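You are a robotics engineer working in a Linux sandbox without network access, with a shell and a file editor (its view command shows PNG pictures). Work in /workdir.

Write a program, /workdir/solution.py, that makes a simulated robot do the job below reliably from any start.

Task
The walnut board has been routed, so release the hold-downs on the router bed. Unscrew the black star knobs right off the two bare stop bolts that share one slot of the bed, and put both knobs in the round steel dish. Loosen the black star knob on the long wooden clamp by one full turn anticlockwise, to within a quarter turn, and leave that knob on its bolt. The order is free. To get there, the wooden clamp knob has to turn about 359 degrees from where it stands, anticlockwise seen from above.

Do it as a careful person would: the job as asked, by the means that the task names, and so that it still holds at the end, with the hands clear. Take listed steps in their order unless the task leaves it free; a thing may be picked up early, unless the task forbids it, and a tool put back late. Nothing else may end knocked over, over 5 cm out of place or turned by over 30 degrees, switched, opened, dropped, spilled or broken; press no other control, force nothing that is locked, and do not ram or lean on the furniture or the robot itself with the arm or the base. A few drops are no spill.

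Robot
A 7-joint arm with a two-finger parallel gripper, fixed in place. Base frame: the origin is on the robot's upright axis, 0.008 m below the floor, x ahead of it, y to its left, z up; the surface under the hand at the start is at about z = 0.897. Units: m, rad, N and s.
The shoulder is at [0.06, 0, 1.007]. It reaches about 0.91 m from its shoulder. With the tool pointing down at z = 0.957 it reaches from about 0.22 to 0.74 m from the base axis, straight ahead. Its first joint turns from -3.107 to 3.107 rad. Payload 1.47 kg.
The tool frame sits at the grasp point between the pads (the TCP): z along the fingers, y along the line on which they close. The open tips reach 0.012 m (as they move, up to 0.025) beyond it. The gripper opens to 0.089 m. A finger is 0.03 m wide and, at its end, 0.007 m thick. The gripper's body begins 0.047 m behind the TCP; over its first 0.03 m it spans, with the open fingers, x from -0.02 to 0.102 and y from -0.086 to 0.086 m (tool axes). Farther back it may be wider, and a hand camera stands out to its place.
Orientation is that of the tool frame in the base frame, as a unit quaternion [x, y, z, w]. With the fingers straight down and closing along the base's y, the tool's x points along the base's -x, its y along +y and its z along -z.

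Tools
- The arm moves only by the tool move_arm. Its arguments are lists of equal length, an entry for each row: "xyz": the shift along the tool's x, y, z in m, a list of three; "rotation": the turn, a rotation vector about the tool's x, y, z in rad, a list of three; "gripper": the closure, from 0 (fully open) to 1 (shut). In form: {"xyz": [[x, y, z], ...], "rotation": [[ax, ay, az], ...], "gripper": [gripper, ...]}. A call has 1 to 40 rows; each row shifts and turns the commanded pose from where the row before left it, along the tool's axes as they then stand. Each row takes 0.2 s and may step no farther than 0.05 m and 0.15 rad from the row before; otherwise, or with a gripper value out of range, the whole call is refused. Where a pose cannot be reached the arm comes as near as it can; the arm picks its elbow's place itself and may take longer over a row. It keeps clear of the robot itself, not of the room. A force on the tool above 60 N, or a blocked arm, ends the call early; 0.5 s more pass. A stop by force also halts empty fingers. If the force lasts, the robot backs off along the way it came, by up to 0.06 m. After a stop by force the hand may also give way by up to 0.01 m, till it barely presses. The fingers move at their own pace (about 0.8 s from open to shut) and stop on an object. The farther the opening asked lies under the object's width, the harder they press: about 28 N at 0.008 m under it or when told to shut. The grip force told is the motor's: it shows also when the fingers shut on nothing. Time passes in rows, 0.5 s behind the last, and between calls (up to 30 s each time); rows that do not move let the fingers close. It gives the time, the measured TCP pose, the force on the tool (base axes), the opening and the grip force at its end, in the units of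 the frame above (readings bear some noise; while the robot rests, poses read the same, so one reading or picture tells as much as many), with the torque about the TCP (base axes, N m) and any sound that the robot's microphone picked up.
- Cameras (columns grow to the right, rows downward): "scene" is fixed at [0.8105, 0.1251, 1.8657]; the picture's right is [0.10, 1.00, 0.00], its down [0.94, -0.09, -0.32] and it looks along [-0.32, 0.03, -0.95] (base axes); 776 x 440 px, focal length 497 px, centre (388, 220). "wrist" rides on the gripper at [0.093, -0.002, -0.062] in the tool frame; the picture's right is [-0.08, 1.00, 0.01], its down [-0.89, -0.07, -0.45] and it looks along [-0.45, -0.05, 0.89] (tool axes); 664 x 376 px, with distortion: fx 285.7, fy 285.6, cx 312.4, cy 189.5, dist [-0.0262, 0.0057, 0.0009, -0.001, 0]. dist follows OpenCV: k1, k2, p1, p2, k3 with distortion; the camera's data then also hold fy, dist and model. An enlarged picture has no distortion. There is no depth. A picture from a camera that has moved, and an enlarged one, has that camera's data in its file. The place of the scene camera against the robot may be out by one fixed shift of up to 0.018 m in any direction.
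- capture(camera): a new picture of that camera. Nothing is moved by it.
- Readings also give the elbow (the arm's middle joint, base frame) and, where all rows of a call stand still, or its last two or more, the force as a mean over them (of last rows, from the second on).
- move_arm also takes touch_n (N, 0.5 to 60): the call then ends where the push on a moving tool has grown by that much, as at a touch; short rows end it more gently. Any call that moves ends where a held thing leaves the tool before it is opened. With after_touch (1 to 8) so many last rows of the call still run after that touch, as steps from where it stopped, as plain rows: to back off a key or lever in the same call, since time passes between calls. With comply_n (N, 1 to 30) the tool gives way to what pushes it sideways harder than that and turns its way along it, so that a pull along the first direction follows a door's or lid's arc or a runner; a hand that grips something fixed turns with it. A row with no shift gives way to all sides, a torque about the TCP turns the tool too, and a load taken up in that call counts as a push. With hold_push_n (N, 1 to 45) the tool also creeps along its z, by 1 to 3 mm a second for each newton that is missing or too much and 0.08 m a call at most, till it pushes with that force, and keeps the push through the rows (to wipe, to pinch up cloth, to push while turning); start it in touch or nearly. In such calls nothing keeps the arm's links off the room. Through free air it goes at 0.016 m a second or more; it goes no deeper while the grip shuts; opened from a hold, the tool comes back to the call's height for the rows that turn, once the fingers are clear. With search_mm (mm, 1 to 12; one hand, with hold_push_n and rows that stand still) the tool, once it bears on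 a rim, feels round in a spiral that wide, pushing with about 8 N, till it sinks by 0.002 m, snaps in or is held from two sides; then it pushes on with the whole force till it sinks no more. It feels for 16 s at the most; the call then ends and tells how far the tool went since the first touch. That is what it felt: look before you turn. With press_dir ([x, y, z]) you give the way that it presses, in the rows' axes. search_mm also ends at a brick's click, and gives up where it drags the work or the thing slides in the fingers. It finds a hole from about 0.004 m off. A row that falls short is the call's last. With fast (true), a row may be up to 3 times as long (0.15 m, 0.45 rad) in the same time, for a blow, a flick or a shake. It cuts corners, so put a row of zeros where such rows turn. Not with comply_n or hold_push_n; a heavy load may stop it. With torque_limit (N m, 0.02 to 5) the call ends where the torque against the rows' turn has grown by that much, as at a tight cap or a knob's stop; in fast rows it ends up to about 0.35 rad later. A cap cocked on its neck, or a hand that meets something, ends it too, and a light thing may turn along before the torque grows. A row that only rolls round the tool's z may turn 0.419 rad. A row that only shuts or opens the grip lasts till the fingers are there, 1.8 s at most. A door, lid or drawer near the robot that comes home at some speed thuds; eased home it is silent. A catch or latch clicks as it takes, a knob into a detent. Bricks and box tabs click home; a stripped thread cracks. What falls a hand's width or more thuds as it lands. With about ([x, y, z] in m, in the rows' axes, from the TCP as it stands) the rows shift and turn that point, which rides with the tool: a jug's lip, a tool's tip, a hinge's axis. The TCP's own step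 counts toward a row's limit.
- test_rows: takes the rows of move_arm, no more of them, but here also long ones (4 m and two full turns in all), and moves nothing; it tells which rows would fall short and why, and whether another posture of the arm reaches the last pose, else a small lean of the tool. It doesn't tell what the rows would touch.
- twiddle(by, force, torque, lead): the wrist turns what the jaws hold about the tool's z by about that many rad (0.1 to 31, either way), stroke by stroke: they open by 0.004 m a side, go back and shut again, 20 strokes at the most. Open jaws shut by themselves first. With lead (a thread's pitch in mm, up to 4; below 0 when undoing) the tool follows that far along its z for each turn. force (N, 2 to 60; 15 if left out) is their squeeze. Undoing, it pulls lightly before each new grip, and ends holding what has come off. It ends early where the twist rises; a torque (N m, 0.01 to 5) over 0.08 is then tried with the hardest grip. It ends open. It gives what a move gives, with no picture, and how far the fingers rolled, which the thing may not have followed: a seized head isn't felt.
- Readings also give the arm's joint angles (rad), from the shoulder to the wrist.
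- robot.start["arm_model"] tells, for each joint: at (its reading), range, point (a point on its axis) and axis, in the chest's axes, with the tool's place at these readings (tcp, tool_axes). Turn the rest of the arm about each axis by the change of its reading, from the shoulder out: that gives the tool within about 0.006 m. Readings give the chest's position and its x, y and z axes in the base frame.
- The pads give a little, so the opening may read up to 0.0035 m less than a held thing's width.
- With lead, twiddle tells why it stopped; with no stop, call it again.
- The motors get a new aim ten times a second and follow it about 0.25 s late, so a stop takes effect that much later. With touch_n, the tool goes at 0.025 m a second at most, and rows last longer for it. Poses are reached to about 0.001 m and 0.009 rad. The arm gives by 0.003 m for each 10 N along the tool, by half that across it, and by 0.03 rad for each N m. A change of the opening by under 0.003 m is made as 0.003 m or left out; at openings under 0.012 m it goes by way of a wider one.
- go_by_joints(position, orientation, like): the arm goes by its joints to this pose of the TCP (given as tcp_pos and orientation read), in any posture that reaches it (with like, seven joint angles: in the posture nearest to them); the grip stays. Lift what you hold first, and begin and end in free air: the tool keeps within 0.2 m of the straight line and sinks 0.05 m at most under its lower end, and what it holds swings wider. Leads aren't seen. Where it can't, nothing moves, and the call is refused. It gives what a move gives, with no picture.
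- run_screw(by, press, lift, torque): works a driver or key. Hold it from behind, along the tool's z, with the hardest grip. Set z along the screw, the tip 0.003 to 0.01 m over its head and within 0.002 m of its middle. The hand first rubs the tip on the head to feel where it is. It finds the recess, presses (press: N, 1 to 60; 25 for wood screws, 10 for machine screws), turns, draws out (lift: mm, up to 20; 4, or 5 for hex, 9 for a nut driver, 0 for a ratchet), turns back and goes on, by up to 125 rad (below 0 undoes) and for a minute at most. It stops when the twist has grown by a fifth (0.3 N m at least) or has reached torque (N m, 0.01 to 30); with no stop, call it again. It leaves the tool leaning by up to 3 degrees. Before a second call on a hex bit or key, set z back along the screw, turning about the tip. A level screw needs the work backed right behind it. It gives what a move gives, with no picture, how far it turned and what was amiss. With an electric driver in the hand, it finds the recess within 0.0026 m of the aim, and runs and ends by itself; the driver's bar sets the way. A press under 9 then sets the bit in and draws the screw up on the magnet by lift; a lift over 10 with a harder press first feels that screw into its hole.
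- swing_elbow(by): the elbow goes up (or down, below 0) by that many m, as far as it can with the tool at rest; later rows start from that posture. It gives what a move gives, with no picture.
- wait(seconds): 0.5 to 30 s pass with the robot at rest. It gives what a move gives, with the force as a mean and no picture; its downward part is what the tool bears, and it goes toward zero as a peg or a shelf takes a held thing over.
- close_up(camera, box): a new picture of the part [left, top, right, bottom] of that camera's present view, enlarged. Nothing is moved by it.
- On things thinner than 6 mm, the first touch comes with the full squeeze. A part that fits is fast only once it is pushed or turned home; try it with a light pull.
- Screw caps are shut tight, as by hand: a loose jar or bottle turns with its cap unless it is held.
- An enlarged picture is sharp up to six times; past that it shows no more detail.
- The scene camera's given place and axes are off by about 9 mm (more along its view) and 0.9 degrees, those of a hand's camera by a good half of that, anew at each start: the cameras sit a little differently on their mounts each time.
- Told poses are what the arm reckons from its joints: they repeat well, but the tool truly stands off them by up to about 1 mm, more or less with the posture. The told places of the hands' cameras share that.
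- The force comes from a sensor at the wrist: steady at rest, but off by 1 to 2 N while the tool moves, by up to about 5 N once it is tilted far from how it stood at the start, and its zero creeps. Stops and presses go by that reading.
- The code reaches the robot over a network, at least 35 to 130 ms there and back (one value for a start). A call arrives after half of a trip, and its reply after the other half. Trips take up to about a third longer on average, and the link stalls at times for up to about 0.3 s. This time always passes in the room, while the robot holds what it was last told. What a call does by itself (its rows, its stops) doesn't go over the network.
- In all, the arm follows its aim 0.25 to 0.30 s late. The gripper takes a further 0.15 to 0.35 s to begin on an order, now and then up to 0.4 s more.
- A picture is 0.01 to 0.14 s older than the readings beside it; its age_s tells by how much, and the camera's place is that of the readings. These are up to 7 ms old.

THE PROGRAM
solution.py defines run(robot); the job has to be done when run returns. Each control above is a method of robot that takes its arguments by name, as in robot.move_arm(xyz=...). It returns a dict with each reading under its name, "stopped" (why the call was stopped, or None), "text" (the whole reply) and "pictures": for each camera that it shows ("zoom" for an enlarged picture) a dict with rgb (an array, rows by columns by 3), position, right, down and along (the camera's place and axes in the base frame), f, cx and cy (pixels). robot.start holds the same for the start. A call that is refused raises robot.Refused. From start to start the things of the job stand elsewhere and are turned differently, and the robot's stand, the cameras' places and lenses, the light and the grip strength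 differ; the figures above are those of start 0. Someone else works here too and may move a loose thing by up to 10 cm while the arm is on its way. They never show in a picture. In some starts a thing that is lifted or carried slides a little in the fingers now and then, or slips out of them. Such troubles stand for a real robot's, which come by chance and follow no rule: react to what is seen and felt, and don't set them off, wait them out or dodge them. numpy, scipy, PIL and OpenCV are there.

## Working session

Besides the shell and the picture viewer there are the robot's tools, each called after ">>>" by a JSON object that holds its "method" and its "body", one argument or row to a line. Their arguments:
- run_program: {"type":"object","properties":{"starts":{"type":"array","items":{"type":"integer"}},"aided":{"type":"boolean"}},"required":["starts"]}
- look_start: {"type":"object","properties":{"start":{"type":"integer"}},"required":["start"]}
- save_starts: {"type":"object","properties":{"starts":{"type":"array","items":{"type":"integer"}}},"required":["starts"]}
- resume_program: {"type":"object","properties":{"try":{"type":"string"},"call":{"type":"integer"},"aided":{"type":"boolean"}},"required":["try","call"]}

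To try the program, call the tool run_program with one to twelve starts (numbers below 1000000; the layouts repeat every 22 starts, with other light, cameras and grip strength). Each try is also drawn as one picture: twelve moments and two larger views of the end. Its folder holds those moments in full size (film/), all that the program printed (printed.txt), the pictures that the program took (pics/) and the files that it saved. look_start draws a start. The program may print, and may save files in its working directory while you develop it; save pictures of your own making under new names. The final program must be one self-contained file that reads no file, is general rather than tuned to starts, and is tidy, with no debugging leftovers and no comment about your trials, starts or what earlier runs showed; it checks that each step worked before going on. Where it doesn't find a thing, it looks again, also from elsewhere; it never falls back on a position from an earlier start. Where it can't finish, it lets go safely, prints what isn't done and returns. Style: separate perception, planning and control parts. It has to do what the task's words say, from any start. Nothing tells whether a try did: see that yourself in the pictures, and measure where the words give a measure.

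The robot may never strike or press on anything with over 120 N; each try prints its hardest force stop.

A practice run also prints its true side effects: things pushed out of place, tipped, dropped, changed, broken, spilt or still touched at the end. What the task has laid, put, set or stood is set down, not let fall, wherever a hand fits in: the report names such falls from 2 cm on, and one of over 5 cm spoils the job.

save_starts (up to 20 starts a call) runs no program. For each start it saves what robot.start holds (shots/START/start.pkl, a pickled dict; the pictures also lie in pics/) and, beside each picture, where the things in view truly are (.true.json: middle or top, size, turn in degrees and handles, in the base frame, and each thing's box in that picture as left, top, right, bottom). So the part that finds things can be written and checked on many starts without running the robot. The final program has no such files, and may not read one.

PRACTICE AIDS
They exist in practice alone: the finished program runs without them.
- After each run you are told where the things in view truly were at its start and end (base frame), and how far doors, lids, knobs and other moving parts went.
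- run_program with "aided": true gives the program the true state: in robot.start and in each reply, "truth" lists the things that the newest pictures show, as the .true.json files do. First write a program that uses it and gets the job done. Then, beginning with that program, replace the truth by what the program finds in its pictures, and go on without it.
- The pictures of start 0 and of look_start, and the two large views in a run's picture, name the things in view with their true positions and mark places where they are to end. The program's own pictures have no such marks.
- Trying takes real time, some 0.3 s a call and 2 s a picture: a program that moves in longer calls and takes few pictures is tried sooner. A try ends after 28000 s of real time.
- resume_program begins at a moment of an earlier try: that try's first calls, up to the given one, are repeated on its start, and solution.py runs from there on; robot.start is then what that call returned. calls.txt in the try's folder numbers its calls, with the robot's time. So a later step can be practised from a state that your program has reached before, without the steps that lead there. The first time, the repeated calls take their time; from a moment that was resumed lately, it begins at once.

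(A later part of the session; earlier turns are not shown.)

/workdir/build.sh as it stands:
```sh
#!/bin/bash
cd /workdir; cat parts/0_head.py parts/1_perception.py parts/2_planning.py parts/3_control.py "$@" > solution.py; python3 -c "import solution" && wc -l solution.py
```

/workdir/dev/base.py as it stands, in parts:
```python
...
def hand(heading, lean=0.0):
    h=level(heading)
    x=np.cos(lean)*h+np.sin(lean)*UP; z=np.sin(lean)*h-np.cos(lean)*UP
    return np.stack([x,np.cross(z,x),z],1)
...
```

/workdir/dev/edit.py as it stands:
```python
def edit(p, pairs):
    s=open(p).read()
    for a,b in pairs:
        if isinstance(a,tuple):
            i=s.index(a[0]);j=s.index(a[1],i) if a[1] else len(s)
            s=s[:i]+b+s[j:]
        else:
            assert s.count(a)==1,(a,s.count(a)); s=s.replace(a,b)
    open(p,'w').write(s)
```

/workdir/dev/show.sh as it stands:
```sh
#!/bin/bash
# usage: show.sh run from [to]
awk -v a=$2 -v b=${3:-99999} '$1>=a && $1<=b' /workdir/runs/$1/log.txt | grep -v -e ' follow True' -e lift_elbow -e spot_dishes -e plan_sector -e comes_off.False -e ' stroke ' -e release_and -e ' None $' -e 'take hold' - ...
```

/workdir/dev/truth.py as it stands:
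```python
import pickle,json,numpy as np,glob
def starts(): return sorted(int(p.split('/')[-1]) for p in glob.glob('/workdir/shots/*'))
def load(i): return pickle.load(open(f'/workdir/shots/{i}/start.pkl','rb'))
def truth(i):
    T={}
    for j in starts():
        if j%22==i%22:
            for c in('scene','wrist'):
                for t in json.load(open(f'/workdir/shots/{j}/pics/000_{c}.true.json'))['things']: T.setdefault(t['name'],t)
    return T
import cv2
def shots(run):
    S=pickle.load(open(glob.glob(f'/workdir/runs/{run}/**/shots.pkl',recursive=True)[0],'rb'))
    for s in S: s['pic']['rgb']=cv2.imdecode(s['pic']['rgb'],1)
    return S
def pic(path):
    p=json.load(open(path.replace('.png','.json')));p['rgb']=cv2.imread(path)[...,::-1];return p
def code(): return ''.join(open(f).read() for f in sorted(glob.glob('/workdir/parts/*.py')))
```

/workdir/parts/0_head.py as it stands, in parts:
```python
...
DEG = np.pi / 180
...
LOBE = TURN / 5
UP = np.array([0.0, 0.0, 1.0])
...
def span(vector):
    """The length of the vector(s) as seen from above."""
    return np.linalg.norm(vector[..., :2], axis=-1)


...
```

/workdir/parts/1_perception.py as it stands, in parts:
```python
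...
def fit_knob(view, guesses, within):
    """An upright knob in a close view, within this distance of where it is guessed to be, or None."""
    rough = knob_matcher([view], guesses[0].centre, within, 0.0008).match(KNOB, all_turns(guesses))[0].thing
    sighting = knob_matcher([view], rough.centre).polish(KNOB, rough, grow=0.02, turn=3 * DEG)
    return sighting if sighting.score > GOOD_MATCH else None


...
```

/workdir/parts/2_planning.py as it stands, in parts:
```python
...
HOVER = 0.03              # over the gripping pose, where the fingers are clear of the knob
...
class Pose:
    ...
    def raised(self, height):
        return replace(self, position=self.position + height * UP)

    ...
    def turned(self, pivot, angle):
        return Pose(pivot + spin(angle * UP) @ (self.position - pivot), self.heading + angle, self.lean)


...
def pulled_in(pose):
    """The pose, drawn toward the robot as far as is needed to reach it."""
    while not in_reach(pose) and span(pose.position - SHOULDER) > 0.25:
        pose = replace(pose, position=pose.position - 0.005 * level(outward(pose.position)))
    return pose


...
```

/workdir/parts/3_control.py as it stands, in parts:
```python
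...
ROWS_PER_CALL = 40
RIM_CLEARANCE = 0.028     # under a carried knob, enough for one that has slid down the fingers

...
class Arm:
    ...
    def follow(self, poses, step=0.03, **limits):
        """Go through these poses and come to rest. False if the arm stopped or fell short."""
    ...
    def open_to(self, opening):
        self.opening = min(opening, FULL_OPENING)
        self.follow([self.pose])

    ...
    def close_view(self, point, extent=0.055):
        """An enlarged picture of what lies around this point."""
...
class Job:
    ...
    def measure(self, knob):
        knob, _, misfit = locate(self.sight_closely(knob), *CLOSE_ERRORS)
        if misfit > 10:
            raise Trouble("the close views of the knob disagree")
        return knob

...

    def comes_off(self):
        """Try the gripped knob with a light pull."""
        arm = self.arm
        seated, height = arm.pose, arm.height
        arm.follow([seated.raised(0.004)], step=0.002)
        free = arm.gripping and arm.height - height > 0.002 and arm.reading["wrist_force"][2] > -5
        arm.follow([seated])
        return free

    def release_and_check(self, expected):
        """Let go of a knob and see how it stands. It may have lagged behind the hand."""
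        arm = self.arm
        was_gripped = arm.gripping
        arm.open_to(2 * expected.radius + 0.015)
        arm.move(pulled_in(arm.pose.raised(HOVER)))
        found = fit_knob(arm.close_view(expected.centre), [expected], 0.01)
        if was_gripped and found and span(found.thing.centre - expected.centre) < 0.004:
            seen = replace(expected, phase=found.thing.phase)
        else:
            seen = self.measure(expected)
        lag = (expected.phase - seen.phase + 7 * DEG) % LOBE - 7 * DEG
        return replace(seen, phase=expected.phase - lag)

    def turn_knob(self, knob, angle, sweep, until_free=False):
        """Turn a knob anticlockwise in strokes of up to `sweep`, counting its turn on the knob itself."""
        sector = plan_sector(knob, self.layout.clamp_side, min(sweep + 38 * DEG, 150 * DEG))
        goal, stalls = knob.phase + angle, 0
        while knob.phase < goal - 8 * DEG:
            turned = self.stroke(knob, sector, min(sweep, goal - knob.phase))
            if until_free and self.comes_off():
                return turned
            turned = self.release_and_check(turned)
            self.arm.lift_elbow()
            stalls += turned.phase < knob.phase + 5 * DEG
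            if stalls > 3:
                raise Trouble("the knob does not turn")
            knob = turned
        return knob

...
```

```bash
cd /workdir; dev/show.sh 025_start84 320 640 | cut -c1-200; grep -h "spot_loose_knobs" runs/02[345]_start*/log.txt | sed -E 's/\[[^]]*\]//g' | awk '{$1="";$2="";printf "%s |", $0}'
```

```text
334 grip True [0.5771, 0.1408, 0.8357] h13 l0 w0.0466 0.0472
352 grip True [0.5772, 0.1408, 0.8363] h12 l0 w0.0466 0.0472
359 comes_off True 
359 turn_knob [0.5774 0.1395 0.8258 ph1614] 
361 follow False p[0.5763, 0.1381, 0.8361]  h156 l-0 F[0.5, 0.4, -1.2] T0.0 w0.0472/0.0346 ff27.8  stopped in row 3: touch
361 take TROUBLE a move failed (stopped in row 3: touch
362 follow False p[0.5773, 0.1389, 0.8361]  h156 l-0 F[0.9, 0.8, 0.1] T0.0 w0.0472/0.0346 ff28.3  stopped in row 3: touch
380 spot_loose_knobs  
397 spot_loose_knobs 0.73[0.5768 0.1387 0.8241 ph29] 0.68[0.6721 0.2255 0.8171 ph36] 
414 spot_loose_knobs 0.75[0.5774 0.1387 0.8247 ph29] 
414 knob_out_of_place [0.5774 0.1387 0.8247 ph29] 
435 sight_closely 0.82[0.5771 0.1392 0.8247 ph29] 0.79[0.5774 0.1387 0.8247 ph29] 0.78[0.5770 0.1398 0.8250 ph29] 0.78[0.5777 0.1395 0.8249 ph29] 0.83[0.5774 0.1388 0.8248 ph29] 
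435 measure [0.5774 0.1392 0.8247 ph29] 
440 grip True [0.5771, 0.1405, 0.8357] h11 l0 w0.0467 0.0472
447 follow False p[0.5868, 0.1279, 0.8397]  h155 l-1 F[15.3, -12.5, 0.5] T0.06 w0.0397/0.0347 ff15.1 {'torque_limit': 1.5}  
453 follow False p[0.5773, 0.1374, 0.8658]  h155 l0 F[0.0, -0.1, 0.0] T0.0 w0.0648/0.0644 ff0.1   
453 turn_knob TROUBLE a move failed (it fell short)
453 take TROUBLE a move failed (it fell short)
471 spot_loose_knobs  
487 spot_loose_knobs 0.74[0.6721 0.2259 0.8181 ph34] 0.72[0.5721 0.1342 0.8243 ph9] 
503 spot_loose_knobs 0.74[0.5727 0.1342 0.8247 ph8] 
503 knob_out_of_place [0.5727 0.1342 0.8247 ph8] 
523 sight_closely 0.79[0.5722 0.1344 0.8247 ph8] 0.79[0.5727 0.1342 0.8247 ph9] 0.80[0.5727 0.1349 0.8252 ph8] 0.75[0.5727 0.1344 0.8253 ph8] 0.81[0.5731 0.1341 0.8253 ph8] 
523 measure [0.5726 0.1344 0.8251 ph8] 
529 grip True [0.5732, 0.1332, 0.8361] h26 l0 w0.0467 0.0472
536 comes_off True 
536 turn_knob [0.5726 0.1344 0.8256 ph142] 
548 follow False p[0.6866, -0.0064, 0.8314]  h132 l0 F[-0.1, -0.1, 0.6] T0.0 w0.0472/0.0347 ff28.3  stopped in row 21: touch
551 put_down True [0.6862, -0.0062, 0.8294] h132 l0
562 spot_loose_knobs 0.68[0.6857 -0.0066 0.8198 ph42] 
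585 sight_closely 0.79[0.6688 0.2254 0.8163 ph35] 0.79[0.6728 0.2248 0.8163 ph35] 0.79[0.6706 0.2261 0.8197 ph34] 0.78[0.6712 0.2259 0.8197 ph34] 0.81[0.6709 0.2253 0.8196 ph35] 
585 measure [0.6709 0.2258 0.8196 ph35] 
590 grip True [0.6705, 0.2271, 0.8306] h17 l0 w0.0468 0.0467
609 grip True [0.6705, 0.2271, 0.8311] h17 l0 w0.0468 0.0472
628 grip True [0.6705, 0.2271, 0.8316] h16 l0 w0.0468 0.0472
  |  0.70 |  0.67 0.50 |  |  0.76 |  0.70 0.53 |  |  0.73 |  0.69 0.49 |  |  0.75 |  0.63 0.45 |  |  0.71 |  0.65 0.53 |  |  0.73 |  0.67 0.56 |  |  0.77 |  0.69 0.52 |  |  0.73 |  0.66 0.49 |  |  0.72 |  0.67 0.51 |  |  0.70 |  0.65 0.55 |  |  0.76 |  0.70 0.55 |  |  0.73 |  0.65 0.49 |  |  0.69 |  0.63 0.50 |  |  0.73 |  0.68 0.53 |  |  0.76 |  0.71 0.56 |  |  0.73 |  0.67 0.51 |  |  0.73 |  0.66 0.53 |  |  0.70 |  0.61 0.49 |  |  |  0.73 0.68 |  0.75 |  |  0.74 0.72 |  0.74 |  0.68 |  0.65 0.54 |  |  0.69 |  0.64 0.50 |  |  0.76 |  0.69 0.53 |  |  0.73 |  0.67 0.53 |
```

```bash
cd /workdir; awk '$1>=352 && $1<=366' runs/025_start84/log.txt | sed -E 's/ j\[[^]]*\]//; s/; the commanded pose.*//' | cut -c1-220; echo; awk '$1>=436 && $1<=456' runs/025_start84/log.txt | sed -E 's/ j\[[^]]*\]//; s/; the commanded pose.*//' | cut -c1-220;  echo; awk '$1>=525 && $1<=542' runs/025_start84/log.txt | sed -E 's/ j\[[^]]*\]//; s/; the commanded pose.*//' | cut -c1-220; echo; for r in runs/02[345]_start*; do echo -n "$(basename $r) "; grep -e ' measure ' -e ' turn_knob ' $r/log.txt | sed -E 's/.*ph(-?[0-9]+).*/\1/' | paste - - | awk '{printf "%d ", $2-$1}'; echo; done
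```

```text
352 follow True p[0.5773, 0.1406, 0.8359] e[0.1, -0.2, -0.4] h12 l0 F[-0.1, 0.3, 0.5] T0.0 w0.0472/0.0346 ff27.9   
352 grip True [0.5772, 0.1408, 0.8363] h12 l0 w0.0466 0.0472
357 follow True p[0.5767, 0.1382, 0.8369] e[-0.2, -0.1, 0.1] h156 l0 F[0.0, 0.2, 0.0] T0.01 w0.0472/0.0346 ff27.7 {'torque_limit': 1.5}  
357 stroke [0.5774 0.1395 0.8258 R24.7 ph1614] 
358 follow True p[0.5767, 0.1384, 0.841] e[-0.2, 0.1, 0.2] h156 l0 F[-0.2, 0.1, -0.4] T0.0 w0.0472/0.0346 ff28.2 {'step': 0.002}  
359 follow True p[0.5765, 0.1382, 0.8361] e[-0.4, -0.1, -0.7] h156 l0 F[-0.5, -0.2, -0.7] T0.0 w0.0472/0.0346 ff27.6   
359 comes_off True 
359 turn_knob [0.5774 0.1395 0.8258 R24.7 ph1614] 
361 follow False p[0.5763, 0.1381, 0.8361] e[0.0, 0.0, 0.0] h156 l-0 F[0.5, 0.4, -1.2] T0.0 w0.0472/0.0346 ff27.8 {'step': 0.005, 'touch_n': 10} stopped in row 3: the force on the tool changed by as much as was asked
361 take TROUBLE a move failed (stopped in row 3: the force on the tool changed by as much as was asked
362 follow False p[0.5773, 0.1389, 0.8361] e[0.0, 0.0, 0.0] h156 l-0 F[0.9, 0.8, 0.1] T0.0 w0.0472/0.0346 ff28.3 {'step': 0.003, 'touch_n': 4} stopped in row 3: the force on the tool changed by as much as was asked
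364 follow True p[0.5769, 0.1383, 0.8357] e[-0.4, -0.6, -0.4] h156 l-0 F[0.1, 0.1, -0.1] T0.0 w0.0557/0.0552 ff0.1   
365 follow True p[0.5768, 0.1382, 0.9157] e[-0.5, -0.7, -0.4] h156 l-0 F[-0.1, 0.0, -0.2] T0.0 w0.0557/0.0552 ff0.1   

436 follow True p[0.5769, 0.1407, 0.8654] e[-0.2, 0.2, -0.3] h11 l0 F[0.0, 0.0, 0.0] T0.0 w0.0648/0.0647 ff0.0   
439 follow True p[0.577, 0.1407, 0.8357] e[-0.1, 0.2, -0.0] h11 l0 F[0.0, 0.1, 0.3] T0.0 w0.0648/0.0647 ff0.0 {'step': 0.005, 'touch_n': 8}  
440 follow True p[0.5771, 0.1407, 0.836] e[-0.0, 0.2, 0.3] h11 l0 F[0.2, -0.5, 0.7] T-0.01 w0.0472/0.0347 ff28.0   
440 grip True [0.5771, 0.1405, 0.8357] h11 l0 w0.0467 0.0472
447 follow False p[0.5868, 0.1279, 0.8397] e[0.0, 0.0, 0.0] h155 l-1 F[15.3, -12.5, 0.5] T0.06 w0.0397/0.0347 ff15.1 {'torque_limit': 1.5}  
447 stroke [0.5774 0.1392 0.8253 R24.7 ph173] 
448 follow True p[0.5868, 0.1279, 0.84] e[0.0, 0.0, -3.7] h155 l-1 F[18.5, -11.8, -6.0] T0.02 w0.0397/0.0347 ff14.9 {'step': 0.002}  
449 follow True p[0.5868, 0.128, 0.8402] e[0.0, 0.1, 0.5] h155 l-1 F[15.0, -12.7, 0.7] T0.06 w0.0397/0.0347 ff15.0   
449 comes_off False 
452 follow True p[0.5872, 0.1283, 0.8402] e[0.4, 0.4, 0.5] h155 l-1 F[0.0, -0.1, -0.1] T0.0 w0.0648/0.0644 ff0.1   
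453 follow False p[0.5773, 0.1374, 0.8658] e[0.0, 0.0, 0.0] h155 l0 F[0.0, -0.1, 0.0] T0.0 w0.0648/0.0644 ff0.1   
453 release_and_check TROUBLE a move failed (it fell short)
453 turn_knob TROUBLE a move failed (it fell short)
453 take TROUBLE a move failed (it fell short)
454 follow True p[0.5774, 0.1373, 0.866] e[0.1, -0.1, 0.2] h155 l0 F[0.1, 0.1, 0.0] T-0.01 w0.0728/0.0728 ff0.0   
456 follow True p[0.577, 0.1377, 0.9463] e[-0.3, 0.3, 0.5] h155 l0 F[0.0, -0.3, -0.1] T-0.01 w0.0728/0.0728 ff0.0   

525 follow True p[0.5731, 0.1328, 0.8659] e[-0.1, -0.4, -0.2] h26 l0 F[0.1, -0.3, 0.3] T-0.01 w0.0648/0.0647 ff0.0   
527 follow True p[0.5729, 0.1329, 0.8361] e[-0.3, -0.3, -0.0] h26 l0 F[-0.2, -0.2, 0.1] T-0.01 w0.0648/0.0647 ff0.0 {'step': 0.005, 'touch_n': 8}  
529 follow True p[0.5729, 0.1331, 0.8364] e[-0.3, -0.1, 0.3] h26 l0 F[-0.2, 0.3, 0.7] T-0.01 w0.0472/0.0347 ff28.1   
529 grip True [0.5732, 0.1332, 0.8361] h26 l0 w0.0467 0.0472
534 follow True p[0.5732, 0.1354, 0.8362] e[0.1, -0.3, -0.4] h160 l0 F[-0.7, 0.2, 0.1] T-0.01 w0.0472/0.0347 ff27.7 {'torque_limit': 1.5}  
534 stroke [0.5726 0.1344 0.8256 R24.7 ph142] 
535 follow True p[0.5728, 0.1352, 0.8404] e[-0.3, -0.5, -0.2] h160 l0 F[0.0, -0.2, 0.1] T-0.01 w0.0472/0.0347 ff27.8 {'step': 0.002}  
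536 follow True p[0.5731, 0.1357, 0.8368] e[-0.0, 0.0, 0.2] h160 l0 F[0.1, -0.1, 0.0] T0.0 w0.0472/0.0347 ff27.9   
536 comes_off True 
536 turn_knob [0.5726 0.1344 0.8256 R24.7 ph142] 
538 follow True p[0.5731, 0.1361, 0.8664] e[-0.0, 0.4, -0.2] h160 l0 F[0.3, -0.3, 0.1] T-0.02 w0.0472/0.0347 ff27.5 {'step': 0.005, 'touch_n': 10}  
538 take hold 
540 lift_elbow None [-0.009, 0.326, 0.29]

023_start66 360 1581 1441 
023_start67 361 1557 1556 
023_start68 361 1520 1553 
023_start69 359 1561 1487 
023_start70 360 1557 1556 
023_start71 361 1563 1559 
024_start100 360 1582 1578 
024_start72 361 1551 1583 
024_start73 360 1568 1562 
024_start74 359 1569 1563 
024_start75 360 1555 1555 
024_start76 360 1566 1491 
024_start77 360 1562 1488 
024_start79 361 1566 1561 
025_start80 359 1527 1557 
025_start81 360 1569 1563 
025_start82 359 1568 1564 
025_start83 361 1563 1561 
025_start84 360 1552 424 134 1551 
025_start85 361 1549 1582 
025_start86 361 1519 1551 
025_start87 361 1555 1554 
```

```bash
cd /workdir; grep -n -E "^ *[0-9]+" runs/025_start84/calls.txt | awk '{print}' | sed -n 180,200p | cut -c1-200; cat dev/pics.py | head -40; ls runs/025_start84/pics | tail -12
```

```text
180:180 343.9 s close_up
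181:181 348.6 s move_arm
182:182 351.0 s move_arm
183:183 352.1 s move_arm
184:184 356.8 s move_arm
185:185 358.3 s move_arm
186:186 359.4 s move_arm
187:187 360.6 s move_arm
188:188 361.8 s move_arm
189:189 363.5 s move_arm
190:190 365.2 s move_arm
191:191 366.9 s move_arm
192:192 367.9 s swing_elbow
193:193 371.1 s move_arm
194:194 371.3 s capture
195:195 373.2 s move_arm
196:196 373.4 s close_up
197:197 376.5 s move_arm
198:198 376.6 s close_up
199:199 379.8 s move_arm
200:200 379.9 s close_up
from truth import *
import os,re
def run_pics(run):
    """[(time,path)] of the pictures a run took"""
    C=[l.split() for l in open(f'/workdir/runs/{run}/calls.txt')];T=[float(c[1]) for c in C if c[3] in('capture','close_up')]
    F=sorted((f for f in glob.glob(f'/workdir/runs/{run}/pics/*.png') if not os.path.basename(f).startswith('000')),key=lambda f:int(os.path.basename(f).split('_')[0]))
    assert len(T)==len(F),(len(T),len(F))
    return list(zip(T,F))
def run_log(run): return open(f'/workdir/runs/{run}/log.txt').read().split('\n')
def run_mount(run): return np.array(eval('['+[l for l in run_log(run) if ' calibrate ' in l][0].split('[')[-1]))
if __name__=='__main__':
    import sys
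    for a,b in zip(sys.argv[2::2],sys.argv[3::2]): print(*[f for t,f in run_pics(sys.argv[1]) if float(a)<=t<=float(b)])
439_zoom.json
439_zoom.png
449_wrist.json
449_wrist.png
454_wrist.json
454_wrist.png
456_zoom.json
456_zoom.png
458_zoom.json
458_zoom.png
460_zoom.json
460_zoom.png
```

```bash
cd /workdir; awk '$1>=340 && $1<=460' runs/025_start84/log.txt | grep -e follow -e lift_elbow | sed -E 's/ F\[.* ff[0-9.]+//; s/; the commanded pose.*//; s/ e\[[^]]*\]//' | cut -c1-150; python3 - <<'EOF'
import pickle,glob
d=pickle.load(open(sorted(glob.glob('/workdir/shots/*/start.pkl'))[0],'rb'))
m=d['arm_model']; print({k:v for k,v in m.items() if k!='joints'} if isinstance(m,dict) else m)
for j in m['joints']: print(j)
EOF
```

```text
340 follow True p[0.5766, 0.1377, 0.8365] h157 l0 j[-0.253, 0.436, 0.564, 1.939, -0.307, 0.855, -2.26] {'step': 0.002}  
341 follow True p[0.5769, 0.1381, 0.8365] h157 l0 j[-0.253, 0.438, 0.562, 1.937, -0.309, 0.853, -2.26]   
342 follow True p[0.5769, 0.1381, 0.8364] h157 l0 j[-0.253, 0.438, 0.562, 1.937, -0.309, 0.853, -2.26]   
344 follow True p[0.5768, 0.1381, 0.8666] h157 l0 j[-0.271, 0.386, 0.586, 1.913, -0.267, 0.922, -2.286]   
344 lift_elbow None [-0.271, 0.386, 0.586]
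349 follow True p[0.5769, 0.1408, 0.8661] h12 l0 j[0.08, 0.335, 0.201, 1.918, -0.082, 0.897, 0.115]   
351 follow True p[0.5772, 0.1406, 0.8357] h12 l0 j[0.087, 0.386, 0.194, 1.943, -0.098, 0.824, 0.124] {'step': 0.005, 'touch_n': 8}  
352 follow True p[0.5773, 0.1406, 0.8359] h12 l0 j[0.086, 0.386, 0.194, 1.943, -0.096, 0.824, 0.124]   
357 follow True p[0.5767, 0.1382, 0.8369] h156 l0 j[-0.284, 0.443, 0.599, 1.937, -0.328, 0.857, -2.229] {'torque_limit': 1.5}  
358 follow True p[0.5767, 0.1384, 0.841] h156 l0 j[-0.286, 0.436, 0.602, 1.936, -0.323, 0.866, -2.232] {'step': 0.002}  
359 follow True p[0.5765, 0.1382, 0.8361] h156 l0 j[-0.283, 0.445, 0.597, 1.939, -0.33, 0.855, -2.227]   
361 follow False p[0.5763, 0.1381, 0.8361] h156 l-0 j[-0.284, 0.445, 0.597, 1.939, -0.328, 0.855, -2.229] {'step': 0.005, 'touch_n': 10} stopped in ro
362 follow False p[0.5773, 0.1389, 0.8361] h156 l-0 j[-0.281, 0.449, 0.597, 1.936, -0.33, 0.857, -2.227] {'step': 0.003, 'touch_n': 4} stopped in row 
364 follow True p[0.5769, 0.1383, 0.8357] h156 l-0 j[-0.288, 0.443, 0.599, 1.946, -0.326, 0.843, -2.232]   
365 follow True p[0.5768, 0.1382, 0.9157] h156 l-0 j[-0.328, 0.318, 0.653, 1.864, -0.22, 1.026, -2.302]   
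367 follow True p[0.5769, 0.1381, 0.9159] h156 l-0 j[-0.328, 0.318, 0.653, 1.862, -0.22, 1.028, -2.302]   
368 lift_elbow None [-0.328, 0.318, 0.653]
371 follow True p[0.706, -0.0298, 0.9106] h142 l0 j[-0.347, 0.719, 0.464, 1.244, -0.316, 1.251, -2.368]   
371 lift_elbow None [-0.347, 0.719, 0.464]
373 follow True p[0.7045, -0.0291, 0.9099] h142 l0 j[-0.351, 0.707, 0.464, 1.267, -0.314, 1.234, -2.367]   
373 lift_elbow None [-0.351, 0.707, 0.464]
376 follow True p[0.7055, -0.0293, 0.9108] h92 l0 j[-0.251, 0.686, 0.311, 1.262, -0.208, 1.225, -1.545]   
376 lift_elbow None [-0.251, 0.686, 0.311]
380 follow True p[0.7056, -0.0289, 0.9109] h42 l0 j[-0.152, 0.668, 0.161, 1.267, -0.108, 1.211, -0.728]   
380 lift_elbow None [-0.152, 0.668, 0.161]
390 follow True p[0.5764, 0.1384, 0.9502] h160 l0 j[-0.262, 0.267, 0.583, 1.805, -0.164, 1.115, -2.417]   
390 lift_elbow None [-0.262, 0.267, 0.583]
394 follow True p[0.5769, 0.1384, 0.9498] h110 l0 j[-0.166, 0.257, 0.475, 1.801, -0.131, 1.115, -1.567]   
394 lift_elbow None [-0.166, 0.257, 0.475]
397 follow True p[0.5769, 0.1386, 0.9506] h60 l0 j[-0.077, 0.248, 0.375, 1.798, -0.099, 1.115, -0.717]   
397 lift_elbow None [-0.077, 0.248, 0.375]
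406 follow True p[0.5769, 0.139, 0.8899] h160 l0 j[-0.276, 0.349, 0.595, 1.89, -0.237, 0.972, -2.363]   
406 lift_elbow None [-0.276, 0.349, 0.595]
410 follow True p[0.5769, 0.1383, 0.8902] h110 l0 j[-0.178, 0.326, 0.482, 1.895, -0.18, 0.962, -1.536]   
410 lift_elbow None [-0.178, 0.326, 0.482]
414 follow True p[0.5764, 0.1393, 0.8904] h60 l0 j[-0.077, 0.312, 0.374, 1.895, -0.14, 0.96, -0.691]   
414 lift_elbow None [-0.077, 0.312, 0.374]
421 follow True p[0.5775, 0.1391, 0.9306] h20 l0 j[-0.01, 0.26, 0.298, 1.834, -0.084, 1.059, -0.033]   
422 follow True p[0.5774, 0.1391, 0.9305] h20 l0 j[-0.01, 0.26, 0.298, 1.834, -0.084, 1.059, -0.033]   
427 follow True p[0.5767, 0.1385, 0.9313] h160 l0 j[-0.295, 0.297, 0.62, 1.833, -0.194, 1.073, -2.395]   
429 follow True p[0.5769, 0.1384, 0.8656] h160 l0 j[-0.269, 0.387, 0.585, 1.915, -0.264, 0.916, -2.347]   
432 follow True p[0.5763, 0.139, 0.8658] h90 l0 j[-0.098, 0.349, 0.393, 1.923, -0.166, 0.899, -1.196]   
435 follow True p[0.5733, 0.1386, 0.8658] h20 l22 j[0.019, 0.159, 0.237, 2.323, -0.003, 0.281, -0.098]   
436 follow True p[0.5769, 0.1407, 0.8654] h11 l0 j[0.094, 0.337, 0.187, 1.918, -0.079, 0.897, 0.127]   
439 follow True p[0.577, 0.1407, 0.8357] h11 l0 j[0.098, 0.384, 0.182, 1.943, -0.093, 0.824, 0.134] {'step': 0.005, 'touch_n': 8}  
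440 follow True p[0.5771, 0.1407, 0.836] h11 l0 j[0.099, 0.384, 0.18, 1.943, -0.093, 0.826, 0.136]   
447 follow False p[0.5868, 0.1279, 0.8397] h155 l-1 j[-0.278, 0.442, 0.571, 1.927, -0.335, 0.846, -2.227] {'torque_limit': 1.5}  
448 follow True p[0.5868, 0.1279, 0.84] h155 l-1 j[-0.278, 0.44, 0.572, 1.929, -0.333, 0.846, -2.225] {'step': 0.002}  
449 follow True p[0.5868, 0.128, 0.8402] h155 l-1 j[-0.278, 0.442, 0.572, 1.927, -0.333, 0.848, -2.227]   
452 follow True p[0.5872, 0.1283, 0.8402] h155 l-1 j[-0.278, 0.443, 0.572, 1.925, -0.34, 0.848, -2.234]   
453 follow False p[0.5773, 0.1374, 0.8658] h155 l0 j[-0.293, 0.393, 0.609, 1.915, -0.278, 0.922, -2.258]   
454 follow True p[0.5774, 0.1373, 0.866] h155 l0 j[-0.293, 0.393, 0.609, 1.913, -0.278, 0.922, -2.258]   
456 follow True p[0.577, 0.1377, 0.9463] h155 l0 j[-0.319, 0.286, 0.646, 1.806, -0.19, 1.114, -2.316]   
458 follow True p[0.577, 0.1377, 0.9462] h155 l0 j[-0.318, 0.286, 0.646, 1.806, -0.19, 1.114, -2.316]   
459 lift_elbow None [-0.318, 0.286, 0.646]
{'at': [1.12591, 0.03176, 0.01676, 1.48632, -0.00052, 1.62333, -1.99823], 'range': [[-3.05433, 3.05433], [-2.02458, 2.05949], [-3.05433, 3.05433], [-0.05236, 3.15905], [-3.05433, 3.05433], [-1.65806, 3.10669], [-3.05433, 3.05433]], 'point': [[0.06, 0.0, 0.0], [0.06, 0.0, 0.0], [0.064, 0.0084, 0.2929], [0.0858, 0.0561, 0.2912], [0.2261, 0.3636, 0.3867], [0.2261, 0.3636, 0.3867], [0.2577, 0.4327, 0.2897]], 'axis': [[0.0, 0.0, 1.0], [-0.9027, 0.4303, 0.0], [0.0137, 0.0287, 0.9995], [-0.9098, 0.4151, 0.0005], [0.4145, 0.9085, 0.0528], [-0.9098, 0.4151, 0.0001], [0.0, 0.0003, -1.0]], 'slides': [False, False, False, False, False, False, False], 'tcp': [0.2577, 0.4328, 0.1399], 'tool_axes': [[-1.0, 0.0007, 0.0], [0.0007, 1.0, 0.0003], [0.0, 0.0003, -1.0]]}Traceback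 (most recent call last):
  File "<stdin>", line 4, in <module>
KeyError: 'joints'
```

```bash
cd /workdir; awk '$2>=435 && $2<=456' runs/025_start84/calls.txt; cd dev; python3 pics.py 023_start69 700 720; cat mont.py; cp ../solution.py /tmp/solution_log_v3.py; mkdir -p ../old/v3; cp ../parts/*.py ../old/v3/
```

```text
224 436.5 s move_arm
225 438.8 s move_arm
226 440.5 s move_arm
227 446.8 s move_arm
228 448.3 s move_arm
229 449.4 s move_arm
230 451.7 s move_arm
231 453.0 s move_arm
232 454.5 s move_arm
/workdir/runs/023_start69/pics/467_wrist.png /workdir/runs/023_start69/pics/469_zoom.png /workdir/runs/023_start69/pics/471_zoom.png /workdir/runs/023_start69/pics/473_zoom.png
import cv2,sys,numpy as np
def mont(ims,cols,out):
    h=max(i.shape[0] for i in ims); w=max(i.shape[1] for i in ims)
    rows=(len(ims)+cols-1)//cols
    M=np.zeros((rows*h,cols*w,3),np.uint8)
    for k,i in enumerate(ims):
        if i.ndim==2: i=cv2.cvtColor(i,cv2.COLOR_GRAY2BGR)
        M[k//cols*h:k//cols*h+i.shape[0],k%cols*w:k%cols*w+i.shape[1]]=i
    cv2.imwrite(out,M)
if __name__=='__main__':
    mont([cv2.imread(f) for f in sys.argv[3:]],int(sys.argv[2]),sys.argv[1])
```

```bash
cd /workdir; python3 dev/mont.py /tmp/m.png 2 runs/023_start69/pics/{467_wrist,469_zoom,471_zoom,473_zoom}.png; python3 -c "
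import cv2; i=cv2.imread('/tmp/m.png'); print(i.shape); s=1100/max(i.shape); cv2.imwrite('/tmp/m.png',cv2.resize(i,None,fx=s,fy=s,interpolation=cv2.INTER_AREA))"
cat > dev/peek.py <<'EOF'

def run(robot):
    print(robot.start["text"][:1500])
    r = robot.capture(camera="scene")
    r = robot.capture(camera="wrist")
    r = robot.wait(seconds=3)
    print(r["text"][:600])
EOF
./build.sh dev/peek.py
```

```text
(754, 1328, 3)
1166 solution.py
```

>>> {"method": "resume_program", "body": {
  "try": "025_start84",
  "call": 227
}}

```text
start 84: the program ran to its end; ended at 451 s after 3 calls; force stops 0; side effects: front stop/cap is still touched; picture: runs/026_start84/film.png
truly, at the start (base frame, m): front stop bolt middle [0.577, 0.14, 0.798], slid to -0.4164 (shut -0.424, open 0.886); knob dish middle [0.706, -0.027, 0.811], turned 53.0 degrees; rear stop bolt middle [0.67, 0.227, 0.798], slid to -0.5737 (shut -0.709, open 0.601); wooden clamp knob middle [0.497, 0.45, 0.848], turned to -129.3 degrees (shut -180.0, open 1800.0); jog wheel middle [0.371, 0.413, 0.836], turned to 0.0 degrees (shut 0.0, open 360.0); step selector dial middle [0.422, 0.447, 0.836], turned to 0.0 degrees (shut -35.0, open 35.0); front stop knob middle [0.576, 0.141, 0.815], turned -47.0 degrees; axis selector dial middle [0.399, 0.467, 0.836], turned to -15.0 degrees (shut -45.0, open 45.0); emergency stop button middle [0.438, 0.487, 0.844], slid to 0.0 (shut 0.0, open 0.004); jog pendant middle [0.405, 0.451, 0.808], turned -42.0 degrees; wooden clamp arm middle [0.516, 0.464, 0.807], turned to 0.0 degrees (shut 0.0, open 80.0); rear stop knob middle [0.671, 0.227, 0.815], turned -47.0 degrees; computer mouse middle [0.193, 0.287, 0.807], turned -6.0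 degrees; brass setting block middle [0.358, 0.521, 0.8], turned -47.0 degrees; glue bottle middle [0.828, 0.171, 0.872], turned -85.0 degrees
truly, at the end (base frame, m): front stop bolt middle [0.571, 0.135, 0.798], slid to -0.4238 (shut -0.424, open 0.886); knob dish middle [0.706, -0.027, 0.811], turned 53.0 degrees; rear stop bolt middle [0.67, 0.227, 0.798], slid to -0.5737 (shut -0.709, open 0.601); wooden clamp knob middle [0.497, 0.45, 0.85], turned to 231.0 degrees (shut -180.0, open 1800.0); front stop knob middle [0.571, 0.134, 0.823], turned 114.0 degrees; rear stop knob middle [0.671, 0.227, 0.815], turned -47.0 degrees; glue bottle middle [0.828, 0.171, 0.872], turned -85.0 degrees; eraser middle [0.922, 0.136, 0.796], turned -40.0 degrees; seat slat middle [0.879, -0.041, 0.796], turned 45.0 degrees; wooden clamp arm middle [0.516, 0.464, 0.808], turned to 0.0 degrees (shut 0.0, open 80.0); jog wheel middle [0.371, 0.413, 0.836], turned to 0.0 degrees (shut 0.0, open 360.0); step selector dial middle [0.422, 0.447, 0.836], turned to 0.0 degrees (shut -35.0, open 35.0); jog pendant middle [0.405, 0.451, 0.808], turned -42.0 degrees; wood chisel middle [0.936, 0.262, 0.801], turned -108.0 degrees; axis selector dial middle [0.399, 0.467, 0.836], turned to -15.0 degrees (shut -45.0, open 45.0); emergency stop button middle [0.438, 0.487, 0.844], slid to 0.0 (shut 0.0, open 0.004)
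truly, parts that move: front stop bolt slides from -424 (shut) to 886 (open) mm: -416.4 at the start, -423.8 to -415.2 on the way, -423.8 at the end; rear stop bolt slides from -709 (shut) to 601 (open) mm: -573.7 at the start, -573.7 to -573.7 on the way, -573.7 at the end; wooden clamp knob turns from -180 (shut) to 1800 (open) degrees: -129.3 at the start, -129.3 to 231.1 on the way, 231 at the end; jog wheel turns from 0 (shut) to 360 (open) degrees: 0 at the start, 0 to 0 on the way, 0 at the end; step selector dial turns from -35 (shut) to 35 (open) degrees: 0 at the start, 0 to 0 on the way, 0 at the end; axis selector dial turns from -45 (shut) to 45 (open) degrees: -15 at the start, -15 to -15 on the way, -15 at the end; emergency stop button slides from 0 (shut) to 4 (open) mm: 0 at the start, 0 to 0 on the way, 0 at the end; wooden clamp arm turns from 0 (shut) to 80 (open) degrees: 0 at the start, 0 to 0 on the way, 0 at the end
time_s: 446.8
tcp_pos: [0.5868, 0.1279, 0.84]
orientation: [0.22, 0.975, -0.002, 0.011]
wrist_force: [15.3, -12.5, 0.5]
torque: [-0.15, -0.21, 0.06]
width: 0.0397
finger_force: 14.8
joint angles: [-0.278, 0.442, 0.571, 1.927, -0.335, 0.846, -2.227]
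elbow: [0.2269, -0.0181, 1.2529]
joints allow a turn about the tool's z of: [6.109, -1.222]
chest position: [0.0004, -0.0002, 1.0069]
chest axes: [[1.0, 0.0, -0.0004], [0.0, 1.0, 0.0003], [0.0004, -0.0003, 1.0]]
time_s: 450.7
tcp_pos: [0.5868, 0.1279, 0.84]
orientation: [0.22, 0.975, -0.002, 0.011]
wrist_force: [15.3, -12.5, 0.5]
mean force: [15.24, -12.62, 0.5]
torque: [-0.2, -0.21, 0.06]
width: 0.0397
finger_force: 14.6
joint angles: [-0.278, 0.442, 0.572, 1.927, -0.335, 0.846, -2.227]
elbow: [0.2269, -0.0181, 1.2529]
chest position: [0.0003, -0.0002, 1.0069]
chest axes: [[1.0, 0.0, -0.0004], [0.0, 1.0, 0.0003], [0.0004, -0.0003, 1.0]]
```

View /tmp/m.png

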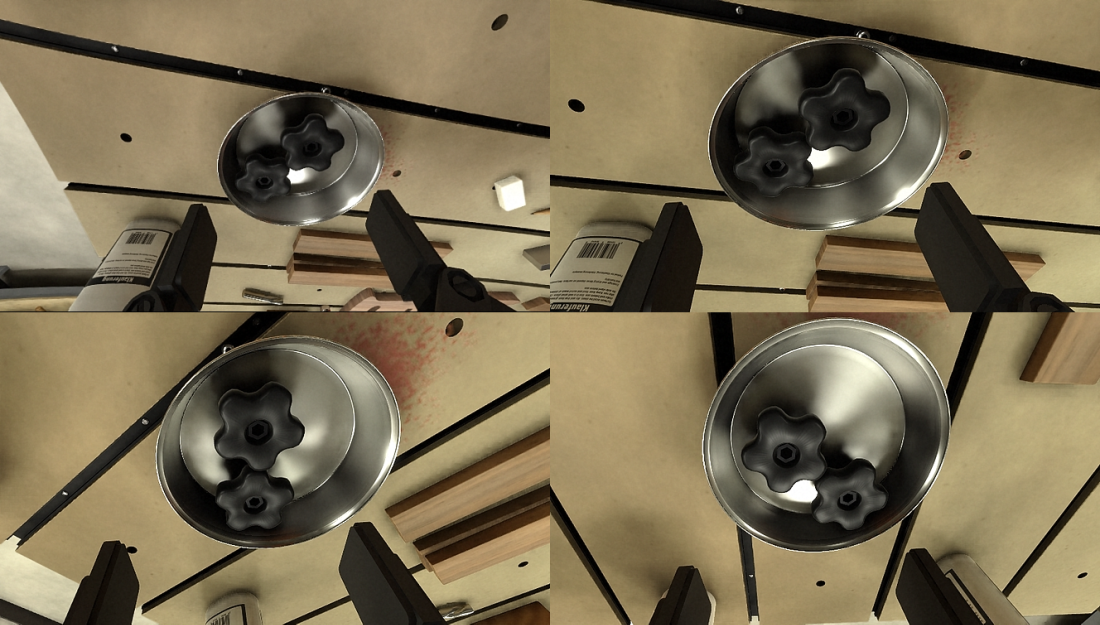

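```bash
cd /workdir; ls runs/026_start84/film runs/026_start84/pics; python3 dev/mont.py /tmp/m.png 2 $(ls runs/026_start84/pics/*.png | tail -2) $(ls runs/026_start84/film/*.png | tail -2); python3 -c "
import cv2; i=cv2.imread('/tmp/m.png'); print(i.shape); s=1500/max(i.shape); cv2.imwrite('/tmp/m.png',cv2.resize(i,None,fx=s,fy=s,interpolation=cv2.INTER_AREA))"
```

```text
runs/026_start84/film:
00_0s.png
01_31s.png
02_54s.png
03_78s.png
04_101s.png
05_129s.png
06_154s.png
07_193s.png
08_244s.png
09_311s.png
10_390s.png
11_451s.png

runs/026_start84/pics:
270_scene.json
270_scene.png
271_wrist.json
271_wrist.png
(880, 1552, 3)
```

View /tmp/m.png

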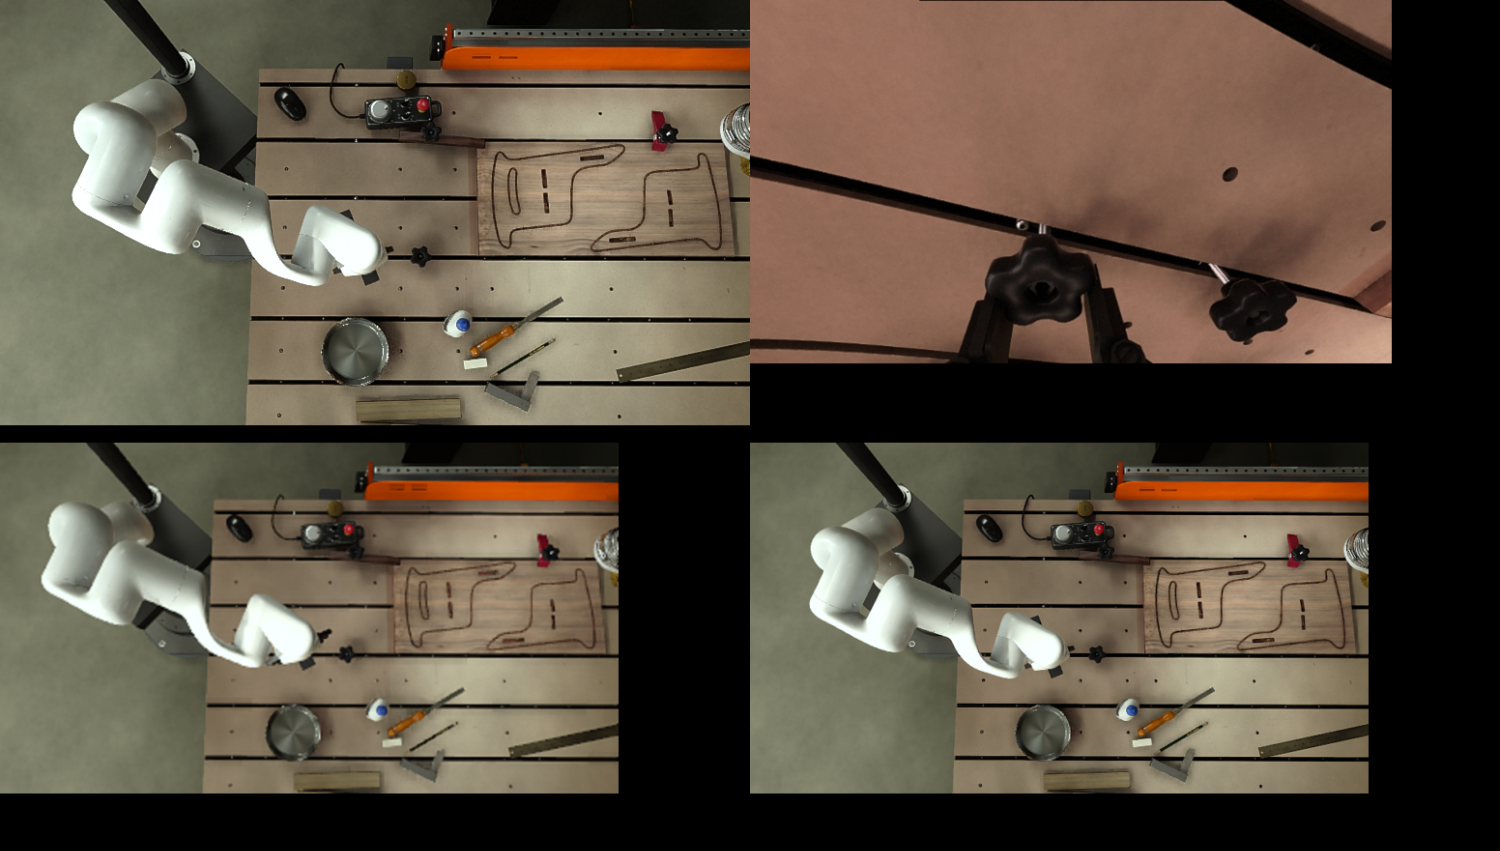

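```bash
cd /workdir; cat > /tmp/e2.py <<'EOF'
exec(open('dev/edit.py').read())
edit('parts/3_control.py', [
('''RIM_CLEARANCE = 0.028 ''', '''TRIAL_LIFT = 0.004        # by which a knob is pulled to feel whether it is off its thread
RIM_CLEARANCE = 0.028 '''),
(('    def comes_off(self):', '    def turn_knob('), '''    def comes_off(self):
        """Try the gripped knob with a light pull. If it is free it stays lifted, clear of the thread."""
        arm = self.arm
        seated, height = arm.pose, arm.height
        arm.follow([seated.raised(TRIAL_LIFT)], step=0.002)
        free = arm.gripping and arm.height - height > TRIAL_LIFT / 2 and arm.reading["wrist_force"][2] > -5
        if not free:
            arm.follow([seated])
        return free

    def release_and_check(self, expected):
        """Let go of a knob and see how it stands. It may have lagged behind the hand."""
        arm = self.arm
        was_gripped = arm.gripping
        arm.open_to(2 * expected.radius + 0.015)
        in_place = arm.follow([pulled_in(arm.pose.raised(HOVER))])
        found = fit_knob(arm.close_view(expected.centre), [expected], 0.01)
        if was_gripped and in_place and found and span(found.thing.centre - expected.centre) < 0.004:
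            seen = replace(expected, phase=found.thing.phase)
        else:
            seen = self.measure(expected)
        lag = (expected.phase - seen.phase + 7 * DEG) % LOBE - 7 * DEG
        return replace(seen, phase=expected.phase - lag)

'''),
('''                return turned
''', '''                return replace(turned, centre=turned.centre + TRIAL_LIFT * UP)
'''),
])
s=open('parts/3_control.py').read().replace('TRIAL_LIFT = 0.004        #','LIGHT_PULL = 0.004        #').replace('TRIAL_LIFT','LIGHT_PULL').replace('by which a knob is pulled to feel','by which a knob is lifted to feel')
open('parts/3_control.py','w').write(s)
EOF
python3 /tmp/e2.py; cat dev/drop.py; for r in runs/02[345]_start*; do echo -n "$(basename $r|cut -c10-):"; grep -B3 ' put_down ' $r/log.txt | grep -e 'follow False' -e put_down | sed -E 's/^[^[]*\[[-0-9.]+, [-0-9.]+, ([0-9.]+)\].*/\1/' | paste - - | awk '{printf " %.1f", ($1-$2)*1000}'; echo -n " | "; done
```

```text
SCENES = [(0.45, 90), (1.0, 85), (0.3, 85), (0.5, 75), (0.9, 90)]
def run(robot):
    try: _drops(robot)
    finally: open('log.txt', 'w').write('\n'.join(_L))
def _truth(robot):
    T = {t['name']: t for t in robot.capture(camera='wrist')['truth']}
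    _log('TRUTH', *[f"{n[:6]} {T[n]['centre']} tilt{T[n].get('tilt')} yaw{T[n].get('yaw')}" for n in ('front stop knob', 'knob dish') if n in T])
def _drops(robot):
    job = Job(robot); arm = job.arm
    f = Job.knob_out_of_place
    def g(s, *a):
        try: return f(s, *a)
        finally: _truth(robot)
    Job.knob_out_of_place = g
    job.survey(); job.calibrate(); job.clear_stop(0)
    L = job.layout
    for share, lean in SCENES:
        _log('=== DROP', share, lean)
        try:
            job.take(job.stowed.pop())
            p = at_height(L.stops[0].centre + share * (L.dish.centre - L.stops[0].centre), L.bed + 0.105)
            h = outward(p) + (-70 if share > 0 else 60) * DEG
            job.travel(Pose(p, h)); arm.move(Pose(p, h, lean * DEG))
            arm.open_to(0.07); arm.move(pulled_in(arm.pose.raised(0.03)))
        except Trouble as t:
            _log('setup', t); job.let_go()
        knob = job.knob_out_of_place(L.stops[1:])
        if knob: job.tidy(knob, L.stops[1:])
66: 2.4 -3.7 | 67: 1.6 1.5 | 68: 1.7 -5.0 | 69: 8.9 -0.7 | 70: 2.4 1.8 | 71: -3.2 -2.2 | 100: 1.9 1.8 | 72: -3.6 -3.5 | 73: 1.9 2.5 | 74: -3.9 -3.7 | 75: 1.6 2.2 | 76: 2.1 2.0 | 77: -0.8 -0.1 | 79: 2.7 2.0 | 80: 1.2 1.5 | 81: -4.1 -4.3 | 82: 2.5 1.3 | 83: 2.1 1.5 | 84: 2.0 -2.3 | 85: -4.2 1.5 | 86: 2.7 3.1 | 87: 1.4 1.0 | 
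```

```bash
cd /workdir; ./build.sh dev/log.py dev/drop.py
```

```text
1231 solution.py
```

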